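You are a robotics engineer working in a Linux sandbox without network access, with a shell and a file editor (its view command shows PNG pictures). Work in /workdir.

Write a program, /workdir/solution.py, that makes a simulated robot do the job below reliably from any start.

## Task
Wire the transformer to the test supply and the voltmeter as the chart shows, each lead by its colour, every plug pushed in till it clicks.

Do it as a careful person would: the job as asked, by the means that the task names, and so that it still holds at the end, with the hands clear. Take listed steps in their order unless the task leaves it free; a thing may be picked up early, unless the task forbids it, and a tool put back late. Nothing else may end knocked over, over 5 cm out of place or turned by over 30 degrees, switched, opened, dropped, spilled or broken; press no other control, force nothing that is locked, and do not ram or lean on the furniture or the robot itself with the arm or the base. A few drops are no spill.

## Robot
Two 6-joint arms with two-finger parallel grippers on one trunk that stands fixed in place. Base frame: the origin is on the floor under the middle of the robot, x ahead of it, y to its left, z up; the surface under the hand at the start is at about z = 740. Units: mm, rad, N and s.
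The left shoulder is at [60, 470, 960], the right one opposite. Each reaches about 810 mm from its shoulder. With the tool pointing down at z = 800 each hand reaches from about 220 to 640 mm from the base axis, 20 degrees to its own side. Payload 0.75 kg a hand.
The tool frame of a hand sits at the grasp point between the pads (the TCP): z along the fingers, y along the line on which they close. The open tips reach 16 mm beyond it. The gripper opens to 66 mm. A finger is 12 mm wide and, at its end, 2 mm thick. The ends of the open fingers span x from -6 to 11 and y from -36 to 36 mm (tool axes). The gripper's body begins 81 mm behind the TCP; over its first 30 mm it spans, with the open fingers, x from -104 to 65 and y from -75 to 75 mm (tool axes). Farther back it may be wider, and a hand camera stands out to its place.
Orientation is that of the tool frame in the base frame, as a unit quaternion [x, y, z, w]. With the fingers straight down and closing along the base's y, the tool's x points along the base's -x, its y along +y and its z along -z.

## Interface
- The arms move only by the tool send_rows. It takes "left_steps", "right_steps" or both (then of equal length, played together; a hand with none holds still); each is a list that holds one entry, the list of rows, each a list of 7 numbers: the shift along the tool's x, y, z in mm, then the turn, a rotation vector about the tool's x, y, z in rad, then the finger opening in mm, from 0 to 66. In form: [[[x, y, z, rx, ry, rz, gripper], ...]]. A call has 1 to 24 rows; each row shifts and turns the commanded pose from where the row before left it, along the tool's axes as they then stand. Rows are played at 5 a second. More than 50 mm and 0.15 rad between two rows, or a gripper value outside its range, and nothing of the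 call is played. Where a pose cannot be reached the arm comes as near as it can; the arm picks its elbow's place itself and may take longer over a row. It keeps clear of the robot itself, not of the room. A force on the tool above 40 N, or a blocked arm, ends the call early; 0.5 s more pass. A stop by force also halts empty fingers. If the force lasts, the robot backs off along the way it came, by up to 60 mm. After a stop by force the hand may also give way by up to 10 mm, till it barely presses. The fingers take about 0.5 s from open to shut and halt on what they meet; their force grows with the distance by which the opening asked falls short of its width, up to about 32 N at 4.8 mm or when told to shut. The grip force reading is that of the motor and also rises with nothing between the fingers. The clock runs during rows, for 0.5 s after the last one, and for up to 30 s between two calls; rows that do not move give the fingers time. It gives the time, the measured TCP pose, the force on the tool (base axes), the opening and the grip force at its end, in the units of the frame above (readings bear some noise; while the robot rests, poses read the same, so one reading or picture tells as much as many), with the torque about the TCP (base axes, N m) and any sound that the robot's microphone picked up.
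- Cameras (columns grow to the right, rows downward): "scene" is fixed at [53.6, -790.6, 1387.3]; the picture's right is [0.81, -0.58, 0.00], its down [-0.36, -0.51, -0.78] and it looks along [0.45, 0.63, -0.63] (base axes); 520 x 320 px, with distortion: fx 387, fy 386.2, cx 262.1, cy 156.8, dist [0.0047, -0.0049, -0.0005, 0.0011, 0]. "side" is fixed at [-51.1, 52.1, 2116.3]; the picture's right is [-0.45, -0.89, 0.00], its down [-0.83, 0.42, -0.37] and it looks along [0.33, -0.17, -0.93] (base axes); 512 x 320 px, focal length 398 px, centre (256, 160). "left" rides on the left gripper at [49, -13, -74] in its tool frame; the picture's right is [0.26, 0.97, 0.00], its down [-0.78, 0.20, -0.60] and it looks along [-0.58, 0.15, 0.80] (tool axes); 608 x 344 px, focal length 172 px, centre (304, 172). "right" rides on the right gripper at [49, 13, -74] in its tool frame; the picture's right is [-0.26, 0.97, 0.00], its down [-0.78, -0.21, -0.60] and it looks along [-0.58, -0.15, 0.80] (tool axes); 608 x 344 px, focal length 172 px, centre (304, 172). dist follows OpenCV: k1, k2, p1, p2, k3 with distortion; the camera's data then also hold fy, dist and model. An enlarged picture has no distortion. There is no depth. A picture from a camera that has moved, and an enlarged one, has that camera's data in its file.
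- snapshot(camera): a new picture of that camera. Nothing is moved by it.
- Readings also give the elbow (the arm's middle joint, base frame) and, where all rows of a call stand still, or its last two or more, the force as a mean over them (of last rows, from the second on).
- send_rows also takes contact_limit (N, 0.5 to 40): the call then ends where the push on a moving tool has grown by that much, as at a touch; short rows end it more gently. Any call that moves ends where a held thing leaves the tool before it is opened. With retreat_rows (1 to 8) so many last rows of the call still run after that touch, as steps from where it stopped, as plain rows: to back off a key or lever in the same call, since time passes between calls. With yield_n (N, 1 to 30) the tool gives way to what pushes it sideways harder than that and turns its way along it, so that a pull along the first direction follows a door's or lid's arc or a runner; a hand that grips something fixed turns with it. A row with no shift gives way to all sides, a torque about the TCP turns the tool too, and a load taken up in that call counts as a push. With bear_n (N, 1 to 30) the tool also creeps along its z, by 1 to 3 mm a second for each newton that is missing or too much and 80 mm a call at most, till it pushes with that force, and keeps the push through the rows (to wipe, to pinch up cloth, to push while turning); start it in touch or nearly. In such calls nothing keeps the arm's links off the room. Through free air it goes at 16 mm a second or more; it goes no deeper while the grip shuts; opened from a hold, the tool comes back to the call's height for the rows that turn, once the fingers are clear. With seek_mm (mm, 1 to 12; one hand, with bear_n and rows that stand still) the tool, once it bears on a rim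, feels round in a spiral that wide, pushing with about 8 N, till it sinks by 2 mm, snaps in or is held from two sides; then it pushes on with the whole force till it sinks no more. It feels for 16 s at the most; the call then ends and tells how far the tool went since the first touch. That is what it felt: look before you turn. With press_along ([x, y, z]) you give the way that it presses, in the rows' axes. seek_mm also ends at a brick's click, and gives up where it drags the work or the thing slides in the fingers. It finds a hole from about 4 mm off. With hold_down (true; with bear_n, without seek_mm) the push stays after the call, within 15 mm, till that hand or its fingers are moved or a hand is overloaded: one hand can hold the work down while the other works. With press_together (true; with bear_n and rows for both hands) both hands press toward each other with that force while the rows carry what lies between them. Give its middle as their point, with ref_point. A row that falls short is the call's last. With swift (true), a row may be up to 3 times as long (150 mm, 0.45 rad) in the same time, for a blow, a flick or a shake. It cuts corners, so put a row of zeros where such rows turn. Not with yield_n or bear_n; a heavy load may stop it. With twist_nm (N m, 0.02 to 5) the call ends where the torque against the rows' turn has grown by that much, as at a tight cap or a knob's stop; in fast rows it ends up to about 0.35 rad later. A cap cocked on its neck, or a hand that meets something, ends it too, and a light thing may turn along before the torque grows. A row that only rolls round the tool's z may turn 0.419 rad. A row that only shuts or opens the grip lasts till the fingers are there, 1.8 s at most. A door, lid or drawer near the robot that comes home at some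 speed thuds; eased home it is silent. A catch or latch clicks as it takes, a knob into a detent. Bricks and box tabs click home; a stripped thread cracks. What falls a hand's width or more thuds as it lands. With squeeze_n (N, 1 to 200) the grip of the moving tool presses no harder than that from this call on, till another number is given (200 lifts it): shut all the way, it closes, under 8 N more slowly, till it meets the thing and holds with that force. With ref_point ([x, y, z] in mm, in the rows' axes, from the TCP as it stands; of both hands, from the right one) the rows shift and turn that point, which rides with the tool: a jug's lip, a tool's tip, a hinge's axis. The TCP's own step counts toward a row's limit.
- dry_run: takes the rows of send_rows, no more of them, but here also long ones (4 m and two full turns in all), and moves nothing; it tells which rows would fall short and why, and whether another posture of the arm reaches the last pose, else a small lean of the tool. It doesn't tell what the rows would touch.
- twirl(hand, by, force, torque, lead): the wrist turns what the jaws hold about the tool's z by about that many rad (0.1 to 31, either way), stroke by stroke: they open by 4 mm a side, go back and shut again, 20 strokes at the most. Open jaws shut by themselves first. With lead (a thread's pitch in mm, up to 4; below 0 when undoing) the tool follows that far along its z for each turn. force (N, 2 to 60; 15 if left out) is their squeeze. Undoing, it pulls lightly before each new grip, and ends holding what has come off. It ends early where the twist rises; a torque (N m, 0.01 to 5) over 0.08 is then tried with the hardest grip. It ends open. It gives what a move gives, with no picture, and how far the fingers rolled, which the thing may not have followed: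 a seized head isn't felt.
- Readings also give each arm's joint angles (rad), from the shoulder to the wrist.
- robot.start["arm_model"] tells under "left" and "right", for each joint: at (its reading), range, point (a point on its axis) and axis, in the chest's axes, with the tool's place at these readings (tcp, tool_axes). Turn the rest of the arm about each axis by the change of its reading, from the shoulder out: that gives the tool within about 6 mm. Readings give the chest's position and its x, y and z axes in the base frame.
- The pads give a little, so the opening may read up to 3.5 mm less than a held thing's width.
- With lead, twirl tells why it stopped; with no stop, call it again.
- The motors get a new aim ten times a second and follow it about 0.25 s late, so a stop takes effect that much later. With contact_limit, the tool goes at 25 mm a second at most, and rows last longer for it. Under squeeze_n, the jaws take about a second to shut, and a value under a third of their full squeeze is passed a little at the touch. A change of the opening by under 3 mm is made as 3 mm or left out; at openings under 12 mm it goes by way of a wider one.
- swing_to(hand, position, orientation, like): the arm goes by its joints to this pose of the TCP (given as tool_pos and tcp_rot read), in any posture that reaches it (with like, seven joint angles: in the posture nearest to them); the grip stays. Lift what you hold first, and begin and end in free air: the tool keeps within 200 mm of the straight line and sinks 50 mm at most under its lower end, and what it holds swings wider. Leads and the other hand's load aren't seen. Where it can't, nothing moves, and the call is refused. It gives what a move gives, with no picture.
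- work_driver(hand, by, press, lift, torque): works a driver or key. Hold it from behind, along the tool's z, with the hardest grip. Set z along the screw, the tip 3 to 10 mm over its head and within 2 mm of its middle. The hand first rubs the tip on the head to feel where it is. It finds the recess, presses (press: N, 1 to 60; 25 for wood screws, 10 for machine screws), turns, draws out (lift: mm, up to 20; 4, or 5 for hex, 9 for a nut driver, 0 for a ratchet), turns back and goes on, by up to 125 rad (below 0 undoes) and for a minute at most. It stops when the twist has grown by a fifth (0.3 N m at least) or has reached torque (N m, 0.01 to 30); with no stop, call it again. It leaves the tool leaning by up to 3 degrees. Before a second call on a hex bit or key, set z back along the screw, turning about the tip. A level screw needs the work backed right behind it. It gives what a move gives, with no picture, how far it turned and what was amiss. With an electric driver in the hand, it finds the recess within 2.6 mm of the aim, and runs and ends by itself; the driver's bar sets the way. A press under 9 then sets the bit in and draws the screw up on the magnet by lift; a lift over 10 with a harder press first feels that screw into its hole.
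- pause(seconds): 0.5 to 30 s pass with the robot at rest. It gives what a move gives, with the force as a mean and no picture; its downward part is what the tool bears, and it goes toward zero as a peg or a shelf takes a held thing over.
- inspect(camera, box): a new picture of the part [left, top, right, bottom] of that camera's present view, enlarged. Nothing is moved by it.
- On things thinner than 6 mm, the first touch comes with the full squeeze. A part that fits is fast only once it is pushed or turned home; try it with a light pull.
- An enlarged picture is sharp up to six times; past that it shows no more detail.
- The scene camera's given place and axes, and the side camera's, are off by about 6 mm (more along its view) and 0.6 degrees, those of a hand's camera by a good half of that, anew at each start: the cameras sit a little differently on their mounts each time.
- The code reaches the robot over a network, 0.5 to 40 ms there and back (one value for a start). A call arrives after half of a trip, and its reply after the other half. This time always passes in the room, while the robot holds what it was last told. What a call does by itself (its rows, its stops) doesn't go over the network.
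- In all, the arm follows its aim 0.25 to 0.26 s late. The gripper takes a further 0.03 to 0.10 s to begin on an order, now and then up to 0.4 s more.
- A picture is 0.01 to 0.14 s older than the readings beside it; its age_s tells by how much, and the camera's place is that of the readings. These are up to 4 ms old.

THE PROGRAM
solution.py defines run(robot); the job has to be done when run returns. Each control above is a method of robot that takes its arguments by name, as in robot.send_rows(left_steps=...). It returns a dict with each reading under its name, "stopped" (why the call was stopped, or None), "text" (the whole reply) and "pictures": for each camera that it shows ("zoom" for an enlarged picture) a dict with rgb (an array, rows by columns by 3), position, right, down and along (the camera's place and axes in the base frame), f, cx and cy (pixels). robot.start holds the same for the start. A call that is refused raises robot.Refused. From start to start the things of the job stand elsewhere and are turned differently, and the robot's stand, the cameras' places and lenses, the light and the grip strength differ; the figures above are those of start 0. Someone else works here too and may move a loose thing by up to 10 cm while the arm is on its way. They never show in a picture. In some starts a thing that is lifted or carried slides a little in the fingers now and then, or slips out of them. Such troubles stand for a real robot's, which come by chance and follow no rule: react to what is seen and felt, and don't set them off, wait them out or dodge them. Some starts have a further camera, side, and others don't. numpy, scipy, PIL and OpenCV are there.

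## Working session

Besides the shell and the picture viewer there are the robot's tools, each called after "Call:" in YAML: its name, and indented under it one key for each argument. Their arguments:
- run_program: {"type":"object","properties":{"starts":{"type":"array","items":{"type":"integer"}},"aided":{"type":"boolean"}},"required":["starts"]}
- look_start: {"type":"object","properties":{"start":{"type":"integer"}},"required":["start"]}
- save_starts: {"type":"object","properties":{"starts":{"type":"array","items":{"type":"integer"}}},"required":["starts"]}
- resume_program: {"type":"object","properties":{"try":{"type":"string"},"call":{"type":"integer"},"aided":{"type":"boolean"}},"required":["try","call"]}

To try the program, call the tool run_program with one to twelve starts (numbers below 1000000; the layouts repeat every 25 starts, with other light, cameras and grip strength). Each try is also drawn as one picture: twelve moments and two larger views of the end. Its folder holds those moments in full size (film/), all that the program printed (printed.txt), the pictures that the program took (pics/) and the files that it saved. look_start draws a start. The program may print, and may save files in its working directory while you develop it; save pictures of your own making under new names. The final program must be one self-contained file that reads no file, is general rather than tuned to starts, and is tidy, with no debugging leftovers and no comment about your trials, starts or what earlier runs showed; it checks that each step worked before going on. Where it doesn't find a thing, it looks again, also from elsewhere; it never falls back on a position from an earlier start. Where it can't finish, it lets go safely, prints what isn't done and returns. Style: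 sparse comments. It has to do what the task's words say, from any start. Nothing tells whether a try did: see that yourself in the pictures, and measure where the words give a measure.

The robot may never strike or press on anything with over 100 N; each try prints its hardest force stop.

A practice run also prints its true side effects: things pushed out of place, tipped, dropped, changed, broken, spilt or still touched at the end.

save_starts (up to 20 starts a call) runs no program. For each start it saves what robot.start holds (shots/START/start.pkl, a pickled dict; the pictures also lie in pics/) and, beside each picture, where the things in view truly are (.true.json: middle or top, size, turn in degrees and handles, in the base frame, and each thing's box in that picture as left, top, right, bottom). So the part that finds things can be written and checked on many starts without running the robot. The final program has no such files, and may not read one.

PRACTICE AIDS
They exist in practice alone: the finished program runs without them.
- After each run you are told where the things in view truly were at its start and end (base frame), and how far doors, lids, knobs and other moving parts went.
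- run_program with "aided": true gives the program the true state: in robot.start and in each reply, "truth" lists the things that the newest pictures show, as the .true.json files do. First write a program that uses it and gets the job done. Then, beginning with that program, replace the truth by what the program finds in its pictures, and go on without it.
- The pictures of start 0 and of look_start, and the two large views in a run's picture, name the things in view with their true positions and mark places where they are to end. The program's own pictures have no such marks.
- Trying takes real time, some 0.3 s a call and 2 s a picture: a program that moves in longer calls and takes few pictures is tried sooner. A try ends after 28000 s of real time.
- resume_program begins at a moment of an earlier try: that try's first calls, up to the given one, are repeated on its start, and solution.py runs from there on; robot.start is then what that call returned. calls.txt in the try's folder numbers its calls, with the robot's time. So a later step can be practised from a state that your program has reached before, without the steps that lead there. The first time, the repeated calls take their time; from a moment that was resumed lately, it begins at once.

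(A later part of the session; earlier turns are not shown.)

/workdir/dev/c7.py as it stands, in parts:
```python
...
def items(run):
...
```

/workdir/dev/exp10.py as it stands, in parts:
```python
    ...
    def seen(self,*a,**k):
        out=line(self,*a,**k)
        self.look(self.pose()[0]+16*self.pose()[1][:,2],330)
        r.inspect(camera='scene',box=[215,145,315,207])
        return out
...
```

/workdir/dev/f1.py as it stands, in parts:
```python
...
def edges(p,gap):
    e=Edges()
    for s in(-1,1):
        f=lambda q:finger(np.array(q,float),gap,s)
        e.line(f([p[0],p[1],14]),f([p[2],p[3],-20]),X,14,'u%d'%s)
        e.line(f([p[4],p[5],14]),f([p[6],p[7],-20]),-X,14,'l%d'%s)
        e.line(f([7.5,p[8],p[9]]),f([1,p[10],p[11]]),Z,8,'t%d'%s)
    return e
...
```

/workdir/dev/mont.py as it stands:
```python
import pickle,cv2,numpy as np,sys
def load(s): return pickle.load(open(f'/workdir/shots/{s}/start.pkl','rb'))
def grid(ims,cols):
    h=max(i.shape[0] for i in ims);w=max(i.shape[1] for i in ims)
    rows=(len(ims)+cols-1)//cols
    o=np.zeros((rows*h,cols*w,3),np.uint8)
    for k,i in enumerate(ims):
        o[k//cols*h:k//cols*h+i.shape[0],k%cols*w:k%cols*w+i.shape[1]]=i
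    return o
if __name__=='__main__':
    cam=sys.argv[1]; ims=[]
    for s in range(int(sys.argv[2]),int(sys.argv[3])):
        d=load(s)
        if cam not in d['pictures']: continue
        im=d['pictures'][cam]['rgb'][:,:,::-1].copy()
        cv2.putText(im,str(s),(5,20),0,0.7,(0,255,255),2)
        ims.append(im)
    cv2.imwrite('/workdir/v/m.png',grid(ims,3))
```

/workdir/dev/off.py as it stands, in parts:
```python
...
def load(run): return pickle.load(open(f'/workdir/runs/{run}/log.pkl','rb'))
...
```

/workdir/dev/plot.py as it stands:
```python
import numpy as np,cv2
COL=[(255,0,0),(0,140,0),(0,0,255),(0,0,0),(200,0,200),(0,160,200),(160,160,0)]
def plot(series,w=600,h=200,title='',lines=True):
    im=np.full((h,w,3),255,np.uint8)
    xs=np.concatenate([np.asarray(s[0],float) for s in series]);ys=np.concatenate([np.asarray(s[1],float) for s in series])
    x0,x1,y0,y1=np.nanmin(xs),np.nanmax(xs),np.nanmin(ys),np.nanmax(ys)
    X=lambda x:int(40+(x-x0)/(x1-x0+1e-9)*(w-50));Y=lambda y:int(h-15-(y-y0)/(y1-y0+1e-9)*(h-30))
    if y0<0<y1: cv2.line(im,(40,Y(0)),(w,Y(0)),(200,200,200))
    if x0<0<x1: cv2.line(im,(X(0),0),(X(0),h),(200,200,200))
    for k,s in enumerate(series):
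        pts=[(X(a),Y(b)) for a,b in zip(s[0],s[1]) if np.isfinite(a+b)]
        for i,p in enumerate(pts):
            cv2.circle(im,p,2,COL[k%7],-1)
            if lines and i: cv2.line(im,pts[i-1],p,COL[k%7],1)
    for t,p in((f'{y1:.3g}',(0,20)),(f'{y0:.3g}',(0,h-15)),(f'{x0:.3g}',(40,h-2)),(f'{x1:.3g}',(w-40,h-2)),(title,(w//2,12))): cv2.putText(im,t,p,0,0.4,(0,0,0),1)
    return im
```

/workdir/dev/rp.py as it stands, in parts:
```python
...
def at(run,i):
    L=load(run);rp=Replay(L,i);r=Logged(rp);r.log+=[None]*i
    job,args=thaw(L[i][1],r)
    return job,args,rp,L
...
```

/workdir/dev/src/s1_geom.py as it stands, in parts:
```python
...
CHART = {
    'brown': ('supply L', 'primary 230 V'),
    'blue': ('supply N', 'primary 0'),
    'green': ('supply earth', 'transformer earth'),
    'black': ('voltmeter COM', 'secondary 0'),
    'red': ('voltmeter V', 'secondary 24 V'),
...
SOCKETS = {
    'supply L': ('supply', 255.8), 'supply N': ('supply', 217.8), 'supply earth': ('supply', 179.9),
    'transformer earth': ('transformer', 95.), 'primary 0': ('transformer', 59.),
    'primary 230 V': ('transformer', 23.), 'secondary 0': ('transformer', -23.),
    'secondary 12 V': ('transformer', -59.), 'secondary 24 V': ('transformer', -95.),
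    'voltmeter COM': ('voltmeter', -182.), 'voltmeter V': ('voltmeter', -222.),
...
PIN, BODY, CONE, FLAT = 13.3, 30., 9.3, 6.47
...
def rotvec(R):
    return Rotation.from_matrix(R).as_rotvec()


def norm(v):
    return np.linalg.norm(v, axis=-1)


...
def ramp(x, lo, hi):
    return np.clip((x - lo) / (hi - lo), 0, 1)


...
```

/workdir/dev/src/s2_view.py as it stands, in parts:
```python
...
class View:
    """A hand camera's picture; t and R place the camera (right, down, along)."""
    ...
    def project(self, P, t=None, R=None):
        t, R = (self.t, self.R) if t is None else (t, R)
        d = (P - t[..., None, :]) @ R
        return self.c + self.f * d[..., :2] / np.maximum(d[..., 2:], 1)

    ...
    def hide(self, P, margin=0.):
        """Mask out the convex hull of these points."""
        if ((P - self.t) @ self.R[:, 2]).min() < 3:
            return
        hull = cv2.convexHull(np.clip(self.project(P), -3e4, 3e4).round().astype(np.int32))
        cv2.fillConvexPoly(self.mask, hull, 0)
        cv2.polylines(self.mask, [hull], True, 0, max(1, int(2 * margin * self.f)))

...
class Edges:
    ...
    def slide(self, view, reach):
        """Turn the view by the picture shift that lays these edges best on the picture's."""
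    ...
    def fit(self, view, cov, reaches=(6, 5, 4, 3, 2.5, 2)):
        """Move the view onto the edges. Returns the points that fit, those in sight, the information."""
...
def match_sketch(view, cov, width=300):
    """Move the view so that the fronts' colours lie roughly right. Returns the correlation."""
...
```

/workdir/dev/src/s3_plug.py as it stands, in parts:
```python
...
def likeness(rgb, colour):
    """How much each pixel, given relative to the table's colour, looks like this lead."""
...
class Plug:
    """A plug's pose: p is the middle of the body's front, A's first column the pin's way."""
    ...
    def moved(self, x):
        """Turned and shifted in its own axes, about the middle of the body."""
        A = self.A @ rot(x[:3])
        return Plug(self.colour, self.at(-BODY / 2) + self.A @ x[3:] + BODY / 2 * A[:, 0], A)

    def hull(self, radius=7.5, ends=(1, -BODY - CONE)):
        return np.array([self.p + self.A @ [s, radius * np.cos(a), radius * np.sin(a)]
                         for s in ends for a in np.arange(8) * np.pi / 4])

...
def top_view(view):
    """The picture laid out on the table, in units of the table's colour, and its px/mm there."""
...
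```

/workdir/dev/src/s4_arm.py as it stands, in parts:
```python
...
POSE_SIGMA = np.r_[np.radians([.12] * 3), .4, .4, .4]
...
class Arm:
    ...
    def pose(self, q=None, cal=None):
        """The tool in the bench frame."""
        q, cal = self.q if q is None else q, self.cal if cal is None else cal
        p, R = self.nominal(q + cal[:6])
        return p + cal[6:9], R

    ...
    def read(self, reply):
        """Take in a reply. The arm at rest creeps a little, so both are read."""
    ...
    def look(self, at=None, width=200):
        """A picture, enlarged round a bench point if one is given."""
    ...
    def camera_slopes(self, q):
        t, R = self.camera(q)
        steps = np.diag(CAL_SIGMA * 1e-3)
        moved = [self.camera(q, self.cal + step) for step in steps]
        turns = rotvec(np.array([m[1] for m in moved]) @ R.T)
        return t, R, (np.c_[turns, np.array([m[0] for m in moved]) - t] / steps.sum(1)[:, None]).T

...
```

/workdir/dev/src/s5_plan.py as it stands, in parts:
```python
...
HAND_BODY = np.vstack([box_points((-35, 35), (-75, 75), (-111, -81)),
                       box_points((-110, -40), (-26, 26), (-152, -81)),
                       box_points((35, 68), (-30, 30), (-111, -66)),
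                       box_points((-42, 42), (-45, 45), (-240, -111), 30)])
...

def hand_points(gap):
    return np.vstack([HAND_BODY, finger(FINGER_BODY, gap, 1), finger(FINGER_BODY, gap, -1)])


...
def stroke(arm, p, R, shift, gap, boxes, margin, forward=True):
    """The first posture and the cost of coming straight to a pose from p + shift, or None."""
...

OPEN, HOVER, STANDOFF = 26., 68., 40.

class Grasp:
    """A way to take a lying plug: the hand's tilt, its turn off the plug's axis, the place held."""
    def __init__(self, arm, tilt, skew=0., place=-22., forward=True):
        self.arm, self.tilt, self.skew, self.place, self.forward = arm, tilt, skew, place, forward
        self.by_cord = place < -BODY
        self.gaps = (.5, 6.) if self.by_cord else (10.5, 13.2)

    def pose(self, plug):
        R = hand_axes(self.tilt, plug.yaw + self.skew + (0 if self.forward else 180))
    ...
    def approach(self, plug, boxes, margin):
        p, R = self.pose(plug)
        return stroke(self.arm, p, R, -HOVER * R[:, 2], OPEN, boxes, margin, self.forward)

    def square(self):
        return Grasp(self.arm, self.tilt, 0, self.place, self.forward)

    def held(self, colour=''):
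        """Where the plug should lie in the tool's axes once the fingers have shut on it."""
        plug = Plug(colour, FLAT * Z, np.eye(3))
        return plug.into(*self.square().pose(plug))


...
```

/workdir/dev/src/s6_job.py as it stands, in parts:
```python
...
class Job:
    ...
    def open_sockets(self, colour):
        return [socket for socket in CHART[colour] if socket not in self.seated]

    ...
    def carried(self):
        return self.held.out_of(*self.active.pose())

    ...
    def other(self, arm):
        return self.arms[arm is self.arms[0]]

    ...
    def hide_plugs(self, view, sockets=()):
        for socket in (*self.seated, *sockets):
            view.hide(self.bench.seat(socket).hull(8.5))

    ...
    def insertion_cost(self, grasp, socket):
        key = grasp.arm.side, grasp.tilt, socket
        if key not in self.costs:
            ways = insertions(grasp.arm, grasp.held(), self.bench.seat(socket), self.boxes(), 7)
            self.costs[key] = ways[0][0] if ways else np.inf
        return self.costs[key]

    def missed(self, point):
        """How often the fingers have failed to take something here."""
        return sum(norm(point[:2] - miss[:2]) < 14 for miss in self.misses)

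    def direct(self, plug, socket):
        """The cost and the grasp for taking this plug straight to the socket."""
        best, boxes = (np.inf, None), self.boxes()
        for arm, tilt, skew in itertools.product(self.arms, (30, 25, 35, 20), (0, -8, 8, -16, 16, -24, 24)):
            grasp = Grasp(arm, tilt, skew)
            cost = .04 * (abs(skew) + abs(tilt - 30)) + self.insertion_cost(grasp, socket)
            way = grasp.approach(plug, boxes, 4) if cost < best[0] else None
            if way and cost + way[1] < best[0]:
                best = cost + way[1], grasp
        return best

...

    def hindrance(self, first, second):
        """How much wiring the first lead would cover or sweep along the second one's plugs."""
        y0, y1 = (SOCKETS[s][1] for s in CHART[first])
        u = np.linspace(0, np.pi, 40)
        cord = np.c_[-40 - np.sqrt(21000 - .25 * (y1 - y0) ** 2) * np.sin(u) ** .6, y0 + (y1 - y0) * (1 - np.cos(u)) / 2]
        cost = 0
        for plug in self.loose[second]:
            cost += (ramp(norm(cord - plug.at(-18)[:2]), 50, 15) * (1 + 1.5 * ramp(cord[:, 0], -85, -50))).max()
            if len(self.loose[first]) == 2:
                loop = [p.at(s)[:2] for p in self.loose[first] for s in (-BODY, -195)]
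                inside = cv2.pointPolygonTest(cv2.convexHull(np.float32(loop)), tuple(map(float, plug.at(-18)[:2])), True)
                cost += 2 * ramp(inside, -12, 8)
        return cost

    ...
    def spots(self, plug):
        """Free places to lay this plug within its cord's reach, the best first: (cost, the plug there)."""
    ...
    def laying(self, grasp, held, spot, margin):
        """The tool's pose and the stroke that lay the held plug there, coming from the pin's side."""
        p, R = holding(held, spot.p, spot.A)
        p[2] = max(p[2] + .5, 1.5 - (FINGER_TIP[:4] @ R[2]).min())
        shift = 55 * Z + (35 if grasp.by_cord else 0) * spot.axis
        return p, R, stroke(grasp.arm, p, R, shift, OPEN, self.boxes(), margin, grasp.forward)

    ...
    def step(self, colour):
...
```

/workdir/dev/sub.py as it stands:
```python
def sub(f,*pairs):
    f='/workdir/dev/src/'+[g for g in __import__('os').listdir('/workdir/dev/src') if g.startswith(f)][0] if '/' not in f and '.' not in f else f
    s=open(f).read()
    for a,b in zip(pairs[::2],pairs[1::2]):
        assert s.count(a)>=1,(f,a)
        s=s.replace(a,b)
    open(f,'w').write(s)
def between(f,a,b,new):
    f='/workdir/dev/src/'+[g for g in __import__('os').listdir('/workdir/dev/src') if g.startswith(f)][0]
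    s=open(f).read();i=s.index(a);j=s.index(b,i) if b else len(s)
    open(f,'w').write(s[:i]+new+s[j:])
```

View /workdir/v/m.png

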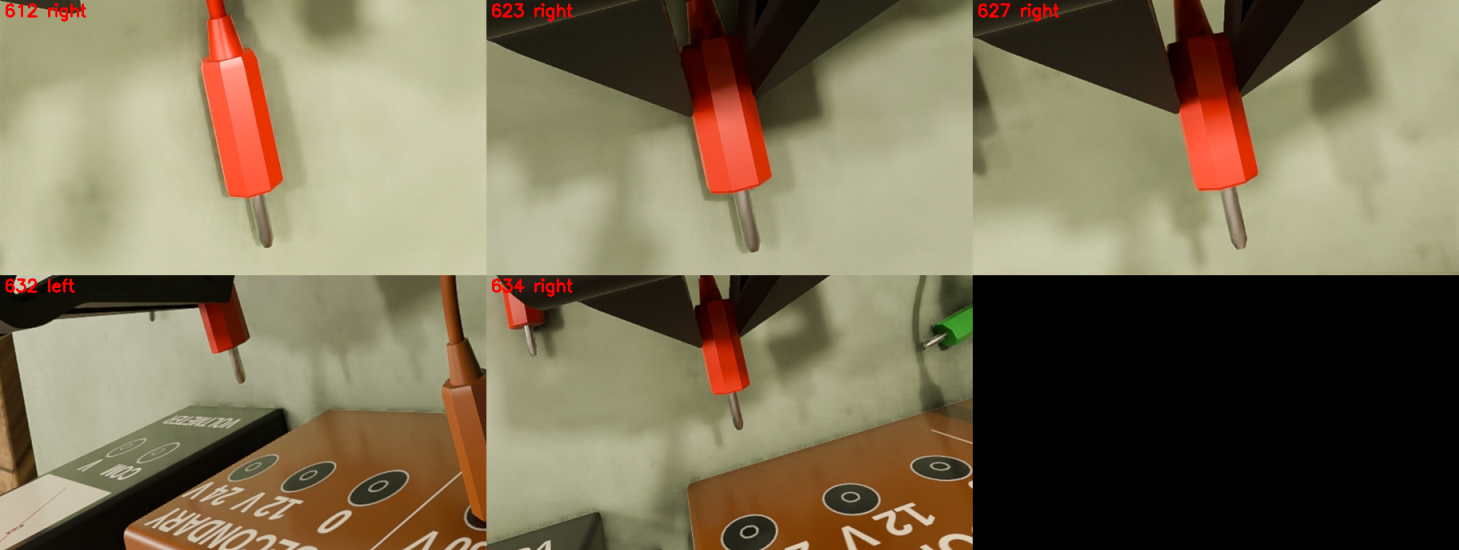

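```bash
cd /workdir/dev; sed -n 20,245p src/s2_view.py
```

```text
class View:
    """A hand camera's picture; t and R place the camera (right, down, along)."""

    def __init__(self, picture, t, R):
        self.rgb = picture['rgb'].astype(np.float32)
        self.gray = self.rgb.mean(2)
        self.f = picture['f']
        self.c = np.array([picture['cx'], picture['cy']]) - .5
        self.t, self.R = t, R
        self.mask = np.zeros(self.gray.shape, np.uint8)
        self.mask[2:-2, 2:-2] = 1

    def project(self, P, t=None, R=None):
        t, R = (self.t, self.R) if t is None else (t, R)
        d = (P - t[..., None, :]) @ R
        return self.c + self.f * d[..., :2] / np.maximum(d[..., 2:], 1)

    def ray(self, uv):
        return unit(self.R @ np.r_[(uv - self.c) / self.f, 1])

    def move(self, x):
        self.t, self.R = self.t + x[3:], rot(x[:3]) @ self.R

    def hide(self, P, margin=0.):
        """Mask out the convex hull of these points."""
        if ((P - self.t) @ self.R[:, 2]).min() < 3:
            return
        hull = cv2.convexHull(np.clip(self.project(P), -3e4, 3e4).round().astype(np.int32))
        cv2.fillConvexPoly(self.mask, hull, 0)
        cv2.polylines(self.mask, [hull], True, 0, max(1, int(2 * margin * self.f)))

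    def shows(self, uv):
        rows, cols = self.mask.shape
        return self.mask[np.clip(uv[..., 1], 0, rows - 1).astype(int),
                         np.clip(uv[..., 0], 0, cols - 1).astype(int)] > 0


def image_normals(view, P, T, N):
    """Pixels of edge points P with tangents T, their normals towards N, and px/mm across."""
    uv = view.project(P)
    n = unit(view.project(P + .1 * T) - uv)[:, ::-1] * [1, -1]
    scale = 10 * (n * (view.project(P + .1 * N) - uv)).sum(1)
    return uv, n * np.where(scale < 0, -1, 1)[:, None], abs(scale)


def profiles(image, uv, n, reach):
    at = np.arange(-reach - 6, reach + 6.1, .5)
    line = uv[:, None] + at[:, None] * n[:, None]
    along = (n[:, ::-1] * [1, -1])[:, None]
    return at, sum(sample(image, line + k * along) for k in (-1, 0, 1)) / 3


def peaks(at, response, reach):
    """Place and height of the best peak near the middle of each profile."""
    i = np.arange(len(response))
    j = (response * np.exp(-.5 * (at / reach) ** 2))[:, 12:-12].argmax(1) + 12
    for _ in range(2):
        j = j + (response[i, j + 1] > response[i, j]) - (response[i, j - 1] > response[i, j])
    a, b, c = response[i, j - 1], response[i, j], response[i, j + 1]
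    return at[j] + .5 * np.clip(.5 * (a - c) / np.minimum(a - 2 * b + c, -1e-6), -1, 1), b


def search(score, cov, rounds, first=1200):
    """Cross-entropy search for the best score(samples, round) under a Gaussian prior."""
    mean, spread, prior = np.zeros(len(cov)), cov, np.linalg.inv(cov)
    for k in range(rounds):
        xs = mean + rng.standard_normal((first if k < 2 else 400, len(cov))) @ np.linalg.cholesky(spread).T
        s = score(xs, k)
        best = np.argsort(.003 * ((xs @ prior) * xs).sum(1) - s)[:35]
        mean, spread = xs[best].mean(0), 1.6 * np.cov(xs[best].T) + .08 * spread
    return mean, s[best].mean()


class Edges:
    """Points on known edges: steps from dark to bright along N, or bright ridges."""

    def __init__(self):
        self.P, self.T, self.N = np.zeros((3, 0, 3))
        self.step, self.weight, self.part = np.zeros(0, bool), np.zeros(0), np.zeros(0, str)

    def add(self, P, T, N, step, weight, part):
        for name, value in dict(P=P, T=T + 0 * P, N=N + 0 * P, step=[step] * len(P),
                                weight=[weight] * len(P), part=[part] * len(P)).items():
            setattr(self, name, np.concatenate([getattr(self, name), value]))

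    def line(self, a, b, N, count, part='', step=True, weight=1.):
        a, b = np.array(a, float), np.array(b, float)
        self.add(a + np.outer((np.arange(count) + .5) / count, b - a), unit(b - a), N, step, weight, part)

    def ring(self, centre, radius, count, part, step=False):
        a = np.arange(count) * 2 * np.pi / count
        N = np.c_[0 * a, np.cos(a), np.sin(a)]
        self.add(centre + radius * N, np.cross(X, N), N, step, 1., part)

    def only(self, part):
        e = Edges()
        vars(e).update({name: value[self.part == part] for name, value in vars(self).items()})
        return e

    def slide(self, view, reach):
        """Turn the view by the picture shift that lays these edges best on the picture's."""
        uv, n, scale = image_normals(view, self.P, self.T, self.N)
        ok = view.shows(uv)
        if ok.sum() < 30:
            return
        uv, n, s = uv[ok], n[ok], max(1., .4 * np.median(scale[ok]))
        gy, gx = np.gradient(cv2.GaussianBlur(np.log(view.gray + 15), (0, 0), s))
        (gxy, gxx), gyy = np.gradient(gx), np.gradient(gy)[0]
        at = np.arange(-reach, reach + .1, max(.8 * s, reach / 25))
        shifts = np.stack(np.meshgrid(at, at), -1).reshape(-1, 1, 2)
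        slope = (sample(np.dstack([gx, gy]), uv + shifts) * n).sum(-1)
        bend = (sample(np.dstack([gxx, 2 * gxy, gyy]), uv + shifts)
                * np.c_[n[:, 0] ** 2, n[:, 0] * n[:, 1], n[:, 1] ** 2]).sum(-1)
        fit = np.tanh(np.where(self.step[ok], 6 * s * slope, -12 * s * s * bend)).sum(1)
        view.move(np.r_[np.cross(view.ray(uv.mean(0) + shifts[fit.argmax(), 0]), view.ray(uv.mean(0))), 0, 0, 0])

    def fit(self, view, cov, reaches=(6, 5, 4, 3, 2.5, 2)):
        """Move the view onto the edges. Returns the points that fit, those in sight, the information."""
        prior, x = np.linalg.inv(cov), np.zeros(6)
        steps = np.diag([1e-4] * 3 + [1e-2] * 3)
        for reach in reaches:
            uv, n, scale = image_normals(view, self.P, self.T, self.N)
            seen = view.shows(uv)
            if seen.sum() < 12:
                return seen & False, seen, np.zeros((6, 6))
            at, values = profiles(view.gray, uv, n, reach)
            s = 2 * max(1., .3 * np.median(scale[seen]))
            d, height = peaks(at, np.where(self.step[:, None], s * gaussian_filter1d(values, s, order=1),
                                           -s * s * gaussian_filter1d(values, s, order=2)), reach)
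            ok, found = seen & (height > 2) & (abs(d) < reach), uv + d[:, None] * n
            for _ in range(3):
                uv = view.project(self.P)
                r = ((found - uv) * n).sum(1)
                moved = view.project(self.P, view.t + steps[:, 3:], rot(steps[:, :3]) @ view.R)
                J = (((moved - uv) * n).sum(-1) / steps.sum(1)[:, None]).T
                w = 4 * ok * self.weight / (1 + (4 * r / reach) ** 2) ** 2
                H = J.T @ (J * w[:, None])
                dx = np.linalg.solve(H + prior, J.T @ (w * r) - prior @ x)
                x += dx
                view.move(dx)
        return ok & (abs(r) < 1.2), seen, H


def finger_edges(gap):
    e = Edges()
    for side in (-1, 1):
        for a, b, N, count in (((8.73, 3.14, 15), (15.9, 16.93, -19), X, 14),
                               ((-1.18, .13, 15), (-13.27, 3.47, -19), -X, 14),
                               ((5.7, .12, 16.15), (-.8, .1, 16), Z, 8)):
            e.line(*finger(np.array([a, b]), gap, side), N, count)
    return e


def panel_edges():
    e = Edges()
    radius = {'supply': 8.14, 'transformer': 8.82, 'voltmeter': 8.58}
    for part, y in SOCKETS.values():
        e.ring(np.array([0, y, SOCKET_Z]), radius[part], 36, part, step=part == 'supply')
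        e.ring(np.array([-.4, y, SOCKET_Z]), 2.54, 18, part)
    e.line((0, 0, 26), (0, 0, 78), Y, 16, 'transformer', step=False)
    e.line((.84, 110, 1.1), (.84, -110, 1.1), -Z, 36, 'transformer', weight=.3)
    for y, N in ((-157.8, -Y), (-246.3, Y)):
        e.line((0, y, 77), (0, y, 131), N, 12, 'voltmeter')
    for z, N in ((75.7, Z), (134.4, -Z)):
        e.line((0, -162, z), (0, -244, z), N, 16, 'voltmeter')
    e.line((.63, -160, 1.6), (.63, -248, 1.6), -Z, 16, 'voltmeter', weight=.3)
    for y, N in ((281.2, -Y), (154.3, Y)):
        e.line((.3, y, 7), (.3, y, 109), N, 16, 'supply', weight=.3)
    for z, N in ((2, Z), (114.8, -Z)):
        e.line((.3, 275, z), (.3, 158, z), N, 18, 'supply', weight=.3)
    return e


def panel_sketch():
    """The fronts' rough colours at 1 px/mm, and where the sketch holds."""
    image, known = np.zeros((165, 580, 3), np.float32), np.zeros((165, 580), np.float32)
    for y0, y1, z0, z1, colour in (
            (285, -260, -14, 0, (130, 145, 115)), (281, 154, 0, 113, (165, 160, 145)),
            (116, -116, 0, 92, (135, 70, 25)), (-152, -252, 0, 135, (35, 38, 33)),
            (-158, -246, 74, 132, (170, 165, 150)), (275, 160, 96, 106, (110, 108, 100)),
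            (78, 8, 72, 83, (165, 130, 100)), (-14, -104, 72, 83, (165, 130, 100)),
            (112, -110, 56, 66, (150, 100, 65)), (-164, -244, 13, 21, (95, 95, 90)),
            (-170, -228, 56, 66, (75, 75, 70))):
        image[150 - z1:150 - z0, 300 - y0:300 - y1] = colour
        known[150 - z1:150 - z0, 300 - y0:300 - y1] = 1
    for _, y in SOCKETS.values():
        cv2.circle(image, (int(300 - y), int(152 - SOCKET_Z)), 8, (45, 48, 45), -1)
    cv2.circle(image, (125, 66), 11, (50, 35, 32), -1)
    return image, known


def match_sketch(view, cov, width=300):
    """Move the view so that the fronts' colours lie roughly right. Returns the correlation."""
    def features(rgb):
        log = np.log(rgb + 12).astype(np.float32)
        return np.dstack([log.mean(2), 2.4 * (log[..., 0] - log[..., 1])])

    image, known = panel_sketch()
    known[:, :300 - width] = known[:, 300 + width:] = 0
    sketch, picture = features(image) * known[..., None], features(view.rgb)
    r, c = np.nonzero(known)
    P = np.c_[0 * r, 299.5 - c, 151.5 - r].astype(np.float32)
    seen = np.nonzero(view.shows(view.project(P)))[0]
    if len(seen) < 3000:
        return 0.
    k = rng.choice(seen, 450, replace=False)
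    r, c, P = r[k], c[k], P[k]
    scale = view.f / norm(P - view.t).mean()
    blurs = (8, 7, 5, 4, 4, 3, 3, 2, 2, 2, 1.5, 1.5)

    def score(xs, k):
        a = cv2.GaussianBlur(sketch, (0, 0), blurs[k])[r, c] / cv2.GaussianBlur(known, (0, 0), blurs[k])[r, c, None]
        uv = view.project(P, (view.t + xs[:, 3:]).astype(np.float32), (rot(xs[:, :3]) @ view.R).astype(np.float32))
        b = sample(cv2.GaussianBlur(picture, (0, 0), .7 * blurs[k] * scale), uv)
        w = view.shows(uv)[..., None].astype(np.float32)
        n = w.sum(1, keepdims=True) + 1e-3
        a, b = ((v - (v * w).sum(1, keepdims=True) / n) * w for v in (a, b))
        return ((a * b).sum((1, 2)) / np.sqrt((a * a).sum((1, 2)) * (b * b).sum((1, 2)) + 1e-6)
                * np.minimum(1, n[:, 0, 0] / 330))

    x, value = search(score, cov, len(blurs), 2000)
    view.move(x)
    return value
```

```bash
cd /workdir/dev; cat > e2.py <<'P'
exec(open('rp.py').read())
job,args,rp,L=at('024_start24',631)
seat=job.bench.seat(args[0]);arm=job.other(job.active)
view=arm.look(.5*(job.carried().at(-9)+seat.p),140)
job.hide_plugs(view);p,R=job.active.pose();view.hide(job.carried().hull(9));view.hide(p+hand_points(20)[len(HAND_BODY):]@R.T);view.hide(p+HAND_BODY@R.T)
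t,R,J=arm.camera_slopes(arm.q);cov=2*J@arm.cov@J.T+np.diag(4*POSE_SIGMA**2)
doubt=np.sqrt(np.trace(cov[:3,:3])+np.trace(cov[3:,3:])/(t[0]**2+t[2]**2));print(doubt,view.f,arm.q,t,np.sqrt(np.diag(cov)))
e=job.bench.edges
def ov():
    im=view.rgb[...,::-1].astype(np.uint8).copy();im[view.mask==0]//=2
    for u in view.project(e.P): cv2.circle(im,tuple(map(int,u)),1,(255,255,0),-1)
    return im
ims=[ov()]
for k in (9,):
    view.t,view.R=t,R
    print(match_sketch(view,cov*k));ims.append(ov())
    e.slide(view,.02*view.f);ok,seen,H=e.fit(view,cov*k,(6,5,4,3,2.5,2));print(ok.sum(),seen.sum(),view.t-t,np.degrees(rotvec(view.R@R.T)));ims.append(ov())
cv2.imwrite('../v/m.png',grid(ims,2))
P
python e2.py
```

```text
0.011404958749292298 745.9 [-0.84  0.61  1.84  0.48 -0.36  2.13] [-75.75 132.86 155.44] [0.   0.   0.   0.85 0.85 0.85]
0.7843254
323 334 [1.19 1.41 1.7 ] [ 0.13 -0.65  0.69]
```

View /workdir/v/m.png

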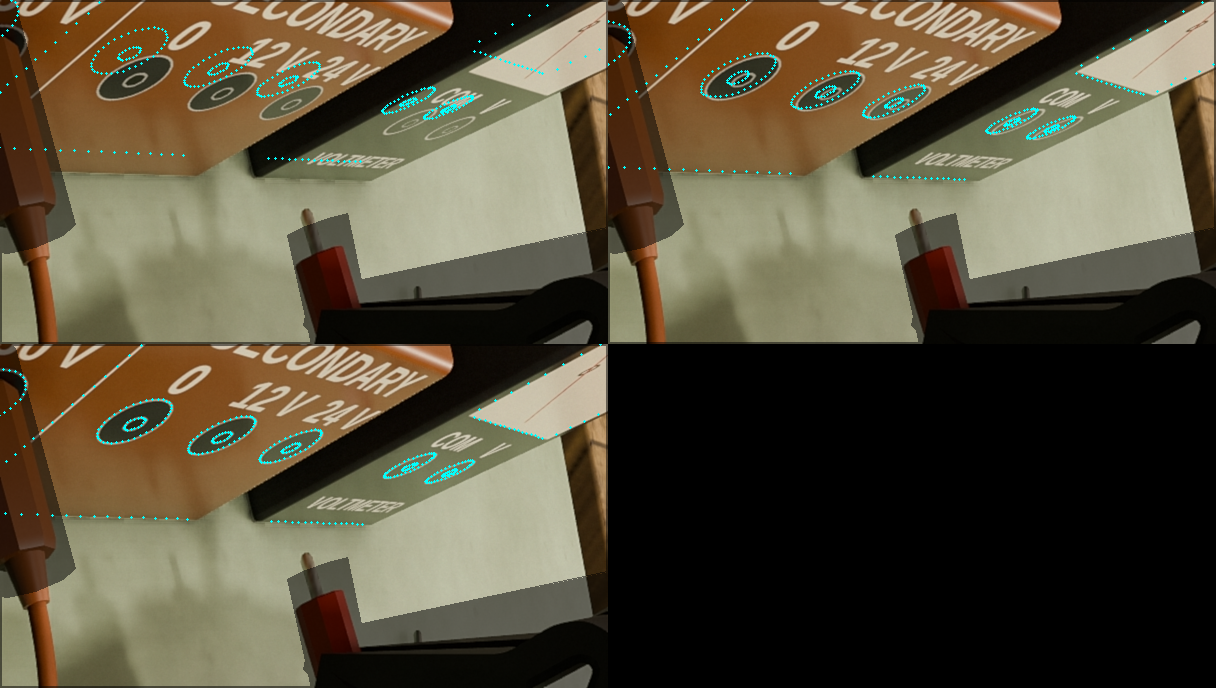

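```bash
cd /workdir/dev; cat > e1.py <<'P'
exec(open('rp.py').read())
job,args,rp,L=at('024_start24',369)
try: job.step(*args)
except (End,Trouble) as e: print(e)
plug=job.loose['green'][0]
for cost,spot in job.spots(plug)[:60:3]:
    d=[job.direct(spot.moved(np.array([0,0,t,0,0,0])),'supply earth')[0] for t in (-.4,0,.4)]
    print(round(cost,1),spot.p[:2],np.round(d,1),[[ (lambda w: round(w[1],1) if w else None)(job.laying(g:=Grasp(job.arms[0],t,0,pl),g.held(),spot,4)[2]) for t in (30,15,0)] for pl in (-60,-120,-150)])
a=job.arms[0]
for x in (-20,-50,-100,-150,-200,-250,-300):
    print(x,[''.join(str(min(9,int(w[1]))) if (w:=Grasp(a,t,0,-60).approach(Plug('',np.array([x+60,y,FLAT]),np.eye(3)),job.bench.boxes,3)) else '.' for y in range(500,-200,-25)) for t in (30,15,0,-15)])
P
python e1.py | sed 's/np.float64//g'
```

```text
  see green [-39.2  50.1   6.4] -76 0.97 0.74 c0.2 E[-1.2 -0.2  0.4] y1 p-2/0 375
green [-39.  50.   6.] -76 c0.2 -> supply earth None t 236.8 376
the green plug cannot be brought within reach of supply earth
1.1 [-130.   20.] [2.4 inf inf] [[None, None, None], [None, None, None], [None, None, None]]
1.3 [-100.  -40.] [ 3.  5. inf] [[None, None, None], [None, None, None], [None, None, None]]
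1.5 [-130.  -20.] [2.1 inf inf] [[None, None, None], [None, None, None], [None, None, None]]
1.7 [-100.  -20.] [2.2 3.4 inf] [[None, None, None], [None, None, None], [None, None, None]]
1.9 [-160.    0.] [inf inf inf] [[None, None, None], [None, None, None], [None, None, None]]
2.1 [-130.   60.] [2.9 inf inf] [[None, None, (1.4)], [None, None, None], [None, None, None]]
2.3 [-160.  100.] [inf inf inf] [[None, None, None], [None, None, None], [None, None, None]]
2.5 [-160.  140.] [inf inf inf] [[None, None, None], [None, None, None], [None, None, None]]
2.7 [-100.    0.] [1.6 2.6 5.3] [[None, None, None], [None, None, None], [None, None, None]]
2.8 [-75. 180.] [1.6 1.1 1.1] [[(0.1), 0.0, 0.0], [None, None, 0.0], [None, None, None]]
3.2 [-75. -60.] [4.7 inf inf] [[None, None, None], [None, None, None], [None, None, None]]
3.4 [-130.  120.] [inf inf 2.9] [[None, None, (0.0)], [None, None, None], [None, None, None]]
3.5 [-50. 140.] [1.4 1.1 1.1] [[0.0, (0.0), (0.7)], [None, (0.1), 0.0], [None, None, 0.0]]
3.7 [-130.  160.] [inf inf 2.1] [[None, None, 0.0], [None, None, None], [None, None, None]]
3.8 [-130.  200.] [inf inf  2.] [[None, None, 0.0], [None, None, None], [None, None, None]]
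3.9 [-100.  160.] [1.5 1.3 1.1] [[None, 0.0, 0.0], [None, None, None], [None, None, None]]
4.0 [-75. -20.] [2.7 3.9 inf] [[None, None, None], [None, None, None], [None, None, None]]
4.2 [-160.  220.] [inf inf inf] [[None, None, None], [None, None, None], [None, None, None]]
4.4 [-75. 200.] [1.7 1.1 1.1] [[(0.1), 0.0, 0.0], [None, None, 0.0], [None, None, None]]
4.7 [ -50. -120.] [inf inf inf] [[None, None, None], [None, None, None], [None, None, None]]
-20 ['.....110....................', '.0000000....................', '..0000......................', '..0000......................']
-50 ['....111000000000001.........', '.00000000000...113..........', '..000000....................', '..0000......................']
-100 ['...11000000000000001........', '..11000000000000001.........', '.00000000000000013..........', '..0000000001.2..............']
-150 ['............................', '....1100000000000001........', '.000000000000000002.........', '..000000000000012...........']
-200 ['............................', '............................', '.1000000000000000002........', '..0000000000000001..........']
-250 ['............................', '............................', '............................', '....0000000000000013........']
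-300 ['............................', '............................', '............................', '............................']
```

```bash
cd /workdir/dev; cat sub.py; cp -r src old/src_024; python - <<'P'
exec(open('sub.py').read())
# wider retry of a sighting
between('s4','''        for attempt in range(4 if doubt > .04 else 1):''','''            view.fit = ok.sum()''','''        for attempt in range(4 if doubt > .04 else 3):
            view.t, view.R = t, R
            if attempt and doubt < .04:
                cov, doubt = cov * (.041 / doubt) ** 2, .041
            if doubt > .04 and match_sketch(view, cov) < .5:
                continue
            edges.slide(view, min(.035, 1.5 * doubt) * view.f)
            ok, seen, H = edges.fit(view, cov, (6, 5, 4, 3, 2.5, 2) if doubt > .015 else (4, 3, 2))
''')
P
sed -n '/def sight_panels/,$p' src/s4_arm.py
```

```text
def sub(f,*pairs):
    f='/workdir/dev/src/'+[g for g in __import__('os').listdir('/workdir/dev/src') if g.startswith(f)][0] if '/' not in f and '.' not in f else f
    s=open(f).read()
    for a,b in zip(pairs[::2],pairs[1::2]):
        assert s.count(a)>=1,(f,a)
        s=s.replace(a,b)
    open(f,'w').write(s)
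def between(f,a,b,new):
    f='/workdir/dev/src/'+[g for g in __import__('os').listdir('/workdir/dev/src') if g.startswith(f)][0]
    s=open(f).read();i=s.index(a);j=s.index(b,i) if b else len(s)
    open(f,'w').write(s[:i]+new+s[j:])
    def sight_panels(self, view, edges):
        """Fit the instruments' fronts in the view and learn from it. Returns whether they fit."""
        t, R, J = self.camera_slopes(self.q)
        cov = 2 * J @ self.cov @ J.T + np.diag(4 * POSE_SIGMA ** 2)
        doubt = np.sqrt(np.trace(cov[:3, :3]) + np.trace(cov[3:, 3:]) / (t[0] ** 2 + t[2] ** 2))
        for attempt in range(4 if doubt > .04 else 3):
            view.t, view.R = t, R
            if attempt and doubt < .04:
                cov, doubt = cov * (.041 / doubt) ** 2, .041
            if doubt > .04 and match_sketch(view, cov) < .5:
                continue
            edges.slide(view, min(.035, 1.5 * doubt) * view.f)
            ok, seen, H = edges.fit(view, cov, (6, 5, 4, 3, 2.5, 2) if doubt > .015 else (4, 3, 2))
            view.fit = ok.sum(), seen.sum(), doubt  # DEV
            if ok.sum() > max(70, (.66 if doubt > .015 else .5) * seen.sum()):
                info = np.linalg.inv(np.linalg.inv(H + np.linalg.inv(cov) / 100) + np.diag(POSE_SIGMA ** 2))
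                self.sightings.append((self.q.copy(), view.t, view.R, info))
                self.calibrate()
                return True
        view.t, view.R = t, R
        return False
```

```bash
cd /workdir/dev; python - <<'P'
exec(open('sub.py').read())
sub('s4','''        for attempt in range(4 if doubt > .04 else 3):
            view.t, view.R = t, R
            if attempt and doubt < .04:
                cov, doubt = cov * (.041 / doubt) ** 2, .041
''','''        for attempt in range(4):
            view.t, view.R = t, R
            if attempt and doubt < .041:
                cov, doubt = cov * (.041 / doubt) ** 2, .041
''')
sub('s5','''def hand_points(gap):''','''def hanging_cord(seats):
    """Roughly where a lead's cord hangs, with one or both of its plugs in."""
    u = np.pi / 2 * (1 - np.cos(np.linspace(0, np.pi, 50)))[:, None]
    a, b = seats[0].at(-40), seats[-1].at(-40)
    depth, bow = np.sqrt(21000 - .25 * norm(b - a) ** 2), abs(np.sin(u))
    return a + (1 - np.cos(u)) / 2 * (b - a) - depth * bow ** .6 * X - 42 * bow ** .85 * Z


def hand_points(gap):''',
'''OPEN, HOVER, STANDOFF = 26., 68., 40.''','''HOVER, STANDOFF = 68., 40.''',
'''        self.gaps = (.5, 6.) if self.by_cord else (10.5, 13.2)
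''','''        self.gaps = (.5, 6.) if self.by_cord else (10.5, 13.2)
        self.opening = 26. if abs(skew) <= 25 else 32.
''',
'''        return stroke(self.arm, p, R, -HOVER * R[:, 2], OPEN, boxes, margin, self.forward)

    def square(self):
        return Grasp(self.arm, self.tilt, 0, self.place, self.forward)
''','''        return stroke(self.arm, p, R, -HOVER * R[:, 2], self.opening, boxes, margin, self.forward)

    def brushing(self, plug, cord):
        """How much the fingers would press on this cord as they come down (0 to 1)."""
        p, R = self.pose(plug)
        x, y, z = ((cord - p) @ R).T
        rise = np.clip(16 - z, 0, 55)
        return ramp(np.minimum(5 + .28 * rise - abs(x - 2), self.opening / 2 + 3 + .39 * rise - abs(y)).max(), -8, 12)

    def square(self, tilt=None):
        return Grasp(self.arm, self.tilt if tilt is None else tilt, 0, self.place, self.forward)
''')
between('s6','''    def direct(self, plug, socket):''','''    def hindrance(''','''    def hanging(self, also=()):
        """The cords that hang from the sockets, by colour."""
        seats = {colour: [self.bench.seat(s) for s in sockets if s in self.seated or s in also]
                 for colour, sockets in CHART.items()}
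        return {colour: hanging_cord(ends) for colour, ends in seats.items() if ends}

    def direct(self, plug, socket, also=()):
        """The cost and the grasp for taking this plug straight to the socket."""
        best, boxes, cords = (np.inf, None), self.boxes(), self.hanging(also)
        for arm, tilt, skew in itertools.product(self.arms, (30, 25, 35, 20), (0, -8, 8, -16, 16, -24, 24)):
            grasp = Grasp(arm, tilt, skew)
            cost = .04 * (abs(skew) + abs(tilt - 30)) + self.insertion_cost(grasp, socket)
            if cost < best[0]:
                cost += grasp.obstruction(plug, cords)
            way = grasp.approach(plug, boxes, 4) if cost < best[0] else None
            if way and cost + way[1] < best[0]:
                best = cost + way[1], grasp
        return best

    def choose(self, colour):
        """The plug to take next, its socket, and the grasp if it can go there directly."""
        options = []
        for plug, socket in itertools.product(self.loose[colour], self.open_sockets(colour)):
            seat = self.bench.seat(socket)
            cost, grasp = self.direct(plug, socket)
            cost = min(cost, 8) + abs(plug.p[1] - seat.p[1]) / 200 + 2 * plug.crowd + 4 * self.missed(plug.at(-22))
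            for other, last in itertools.product(self.loose[colour], self.open_sockets(colour)):
                if other is not plug and last != socket:
                    apart = other.at(-BODY) - seat.at(-40)
                    turn = np.radians(np.clip(apart[1] * .45, -70, 70) - other.yaw)
                    after = other.moved(np.array([0, 0, turn, 0, 0, 0]))
                    crossed = apart[1] * (other.p[1] - plug.p[1]) < 0
                    cost += (.7 * min(self.direct(after, last, [socket])[0], 8) + max(0, norm(apart) - 200) / 15
                             + 5 * crossed + 2 * ramp(abs(apart[1]), 45, 20) * ramp(apart[0], -70, -30))
            options.append((cost, plug, socket, grasp))
        return min(options, key=lambda o: o[0])[1:]

''')
sub('s6','''        y0, y1 = (SOCKETS[s][1] for s in CHART[first])
        u = np.linspace(0, np.pi, 40)
        cord = np.c_[-40 - np.sqrt(21000 - .25 * (y1 - y0) ** 2) * np.sin(u) ** .6, y0 + (y1 - y0) * (1 - np.cos(u)) / 2]
        cost = 0
''','''        cost, cord = 0, hanging_cord([self.bench.seat(s) for s in CHART[first]])[:, :2]
''')
sub('s5','''    def square(self, tilt=None):''','''    def obstruction(self, plug, cords):
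        """The cost of the hanging cords. The plug's own, when pressed, swings the plug away."""
        return sum((5 if colour == plug.colour else 1.5) * self.brushing(plug, cord) for colour, cord in cords.items())

    def square(self, tilt=None):''')
P
sed -n '/    def laying/,/    # handling/p' src/s6_job.py >/dev/null; grep -n "OPEN" src/*.py
```

```text
src/s6_job.py:404:        return p, R, stroke(grasp.arm, p, R, shift, OPEN, self.boxes(), margin, grasp.forward)
src/s6_job.py:443:        for height, opening in ((34, 0), (18, 0), (17, OPEN), (8, OPEN), (2, OPEN), (0, OPEN)):
src/s6_job.py:702:            arm.fingers(max(OPEN, arm.grip))
src/s6_job.py:713:                    print('REOPEN', socket, gap)  # DEV
```

```bash
cd /workdir/dev; cat > e3.py <<'P'
exec(open('off.py').read())
def scans(run):
    L=load(run);out=[]
    for i,(n,kw,r) in enumerate(L):
        if n=='scan':
            pic=list(L[i-1][2]['pictures'].values())[0];v=View(pic,kw['t'],kw['R']);v.mask=kw['mask'];out.append((i,v,kw['colours']))
    return out
ims=[]
for run in ['024_start24','024_start4','023_start10','022_start26']:
    S=scans(run);S=[S[1]]+[s for s in S if s[2]==['black']][-1:]
    for i,v,c in S:
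        rgb,detail=top_view(v);ok=detail>.55
        top=rgb.max(-1);ground=cv2.morphologyEx(np.where(ok,top,1).astype(np.float32),cv2.MORPH_CLOSE,np.ones((7,7)))
        a,b=((rgb[...,k]-rgb[...,1])/(top+.1) for k in (0,2))
        new=ramp(top/ground,.75,.55)*ramp(np.hypot(a,b),.25,.15)
        old=likeness(rgb,'black')
        r,c_=np.nonzero(ok);w=np.s_[0:200,60:420]
        ims+=[np.clip(rgb*170*ok[...,None],0,255).astype(np.uint8)[w][...,::-1]]+[np.dstack([(m>.4)*ok*255]*3).astype(np.uint8)[w] for m in (old,new)]
cv2.imwrite('../v/m.png',cv2.resize(grid(ims,6),None,fx=.85,fy=.85,interpolation=cv2.INTER_AREA))
P
python e3.py
```

```text
(no output)
```

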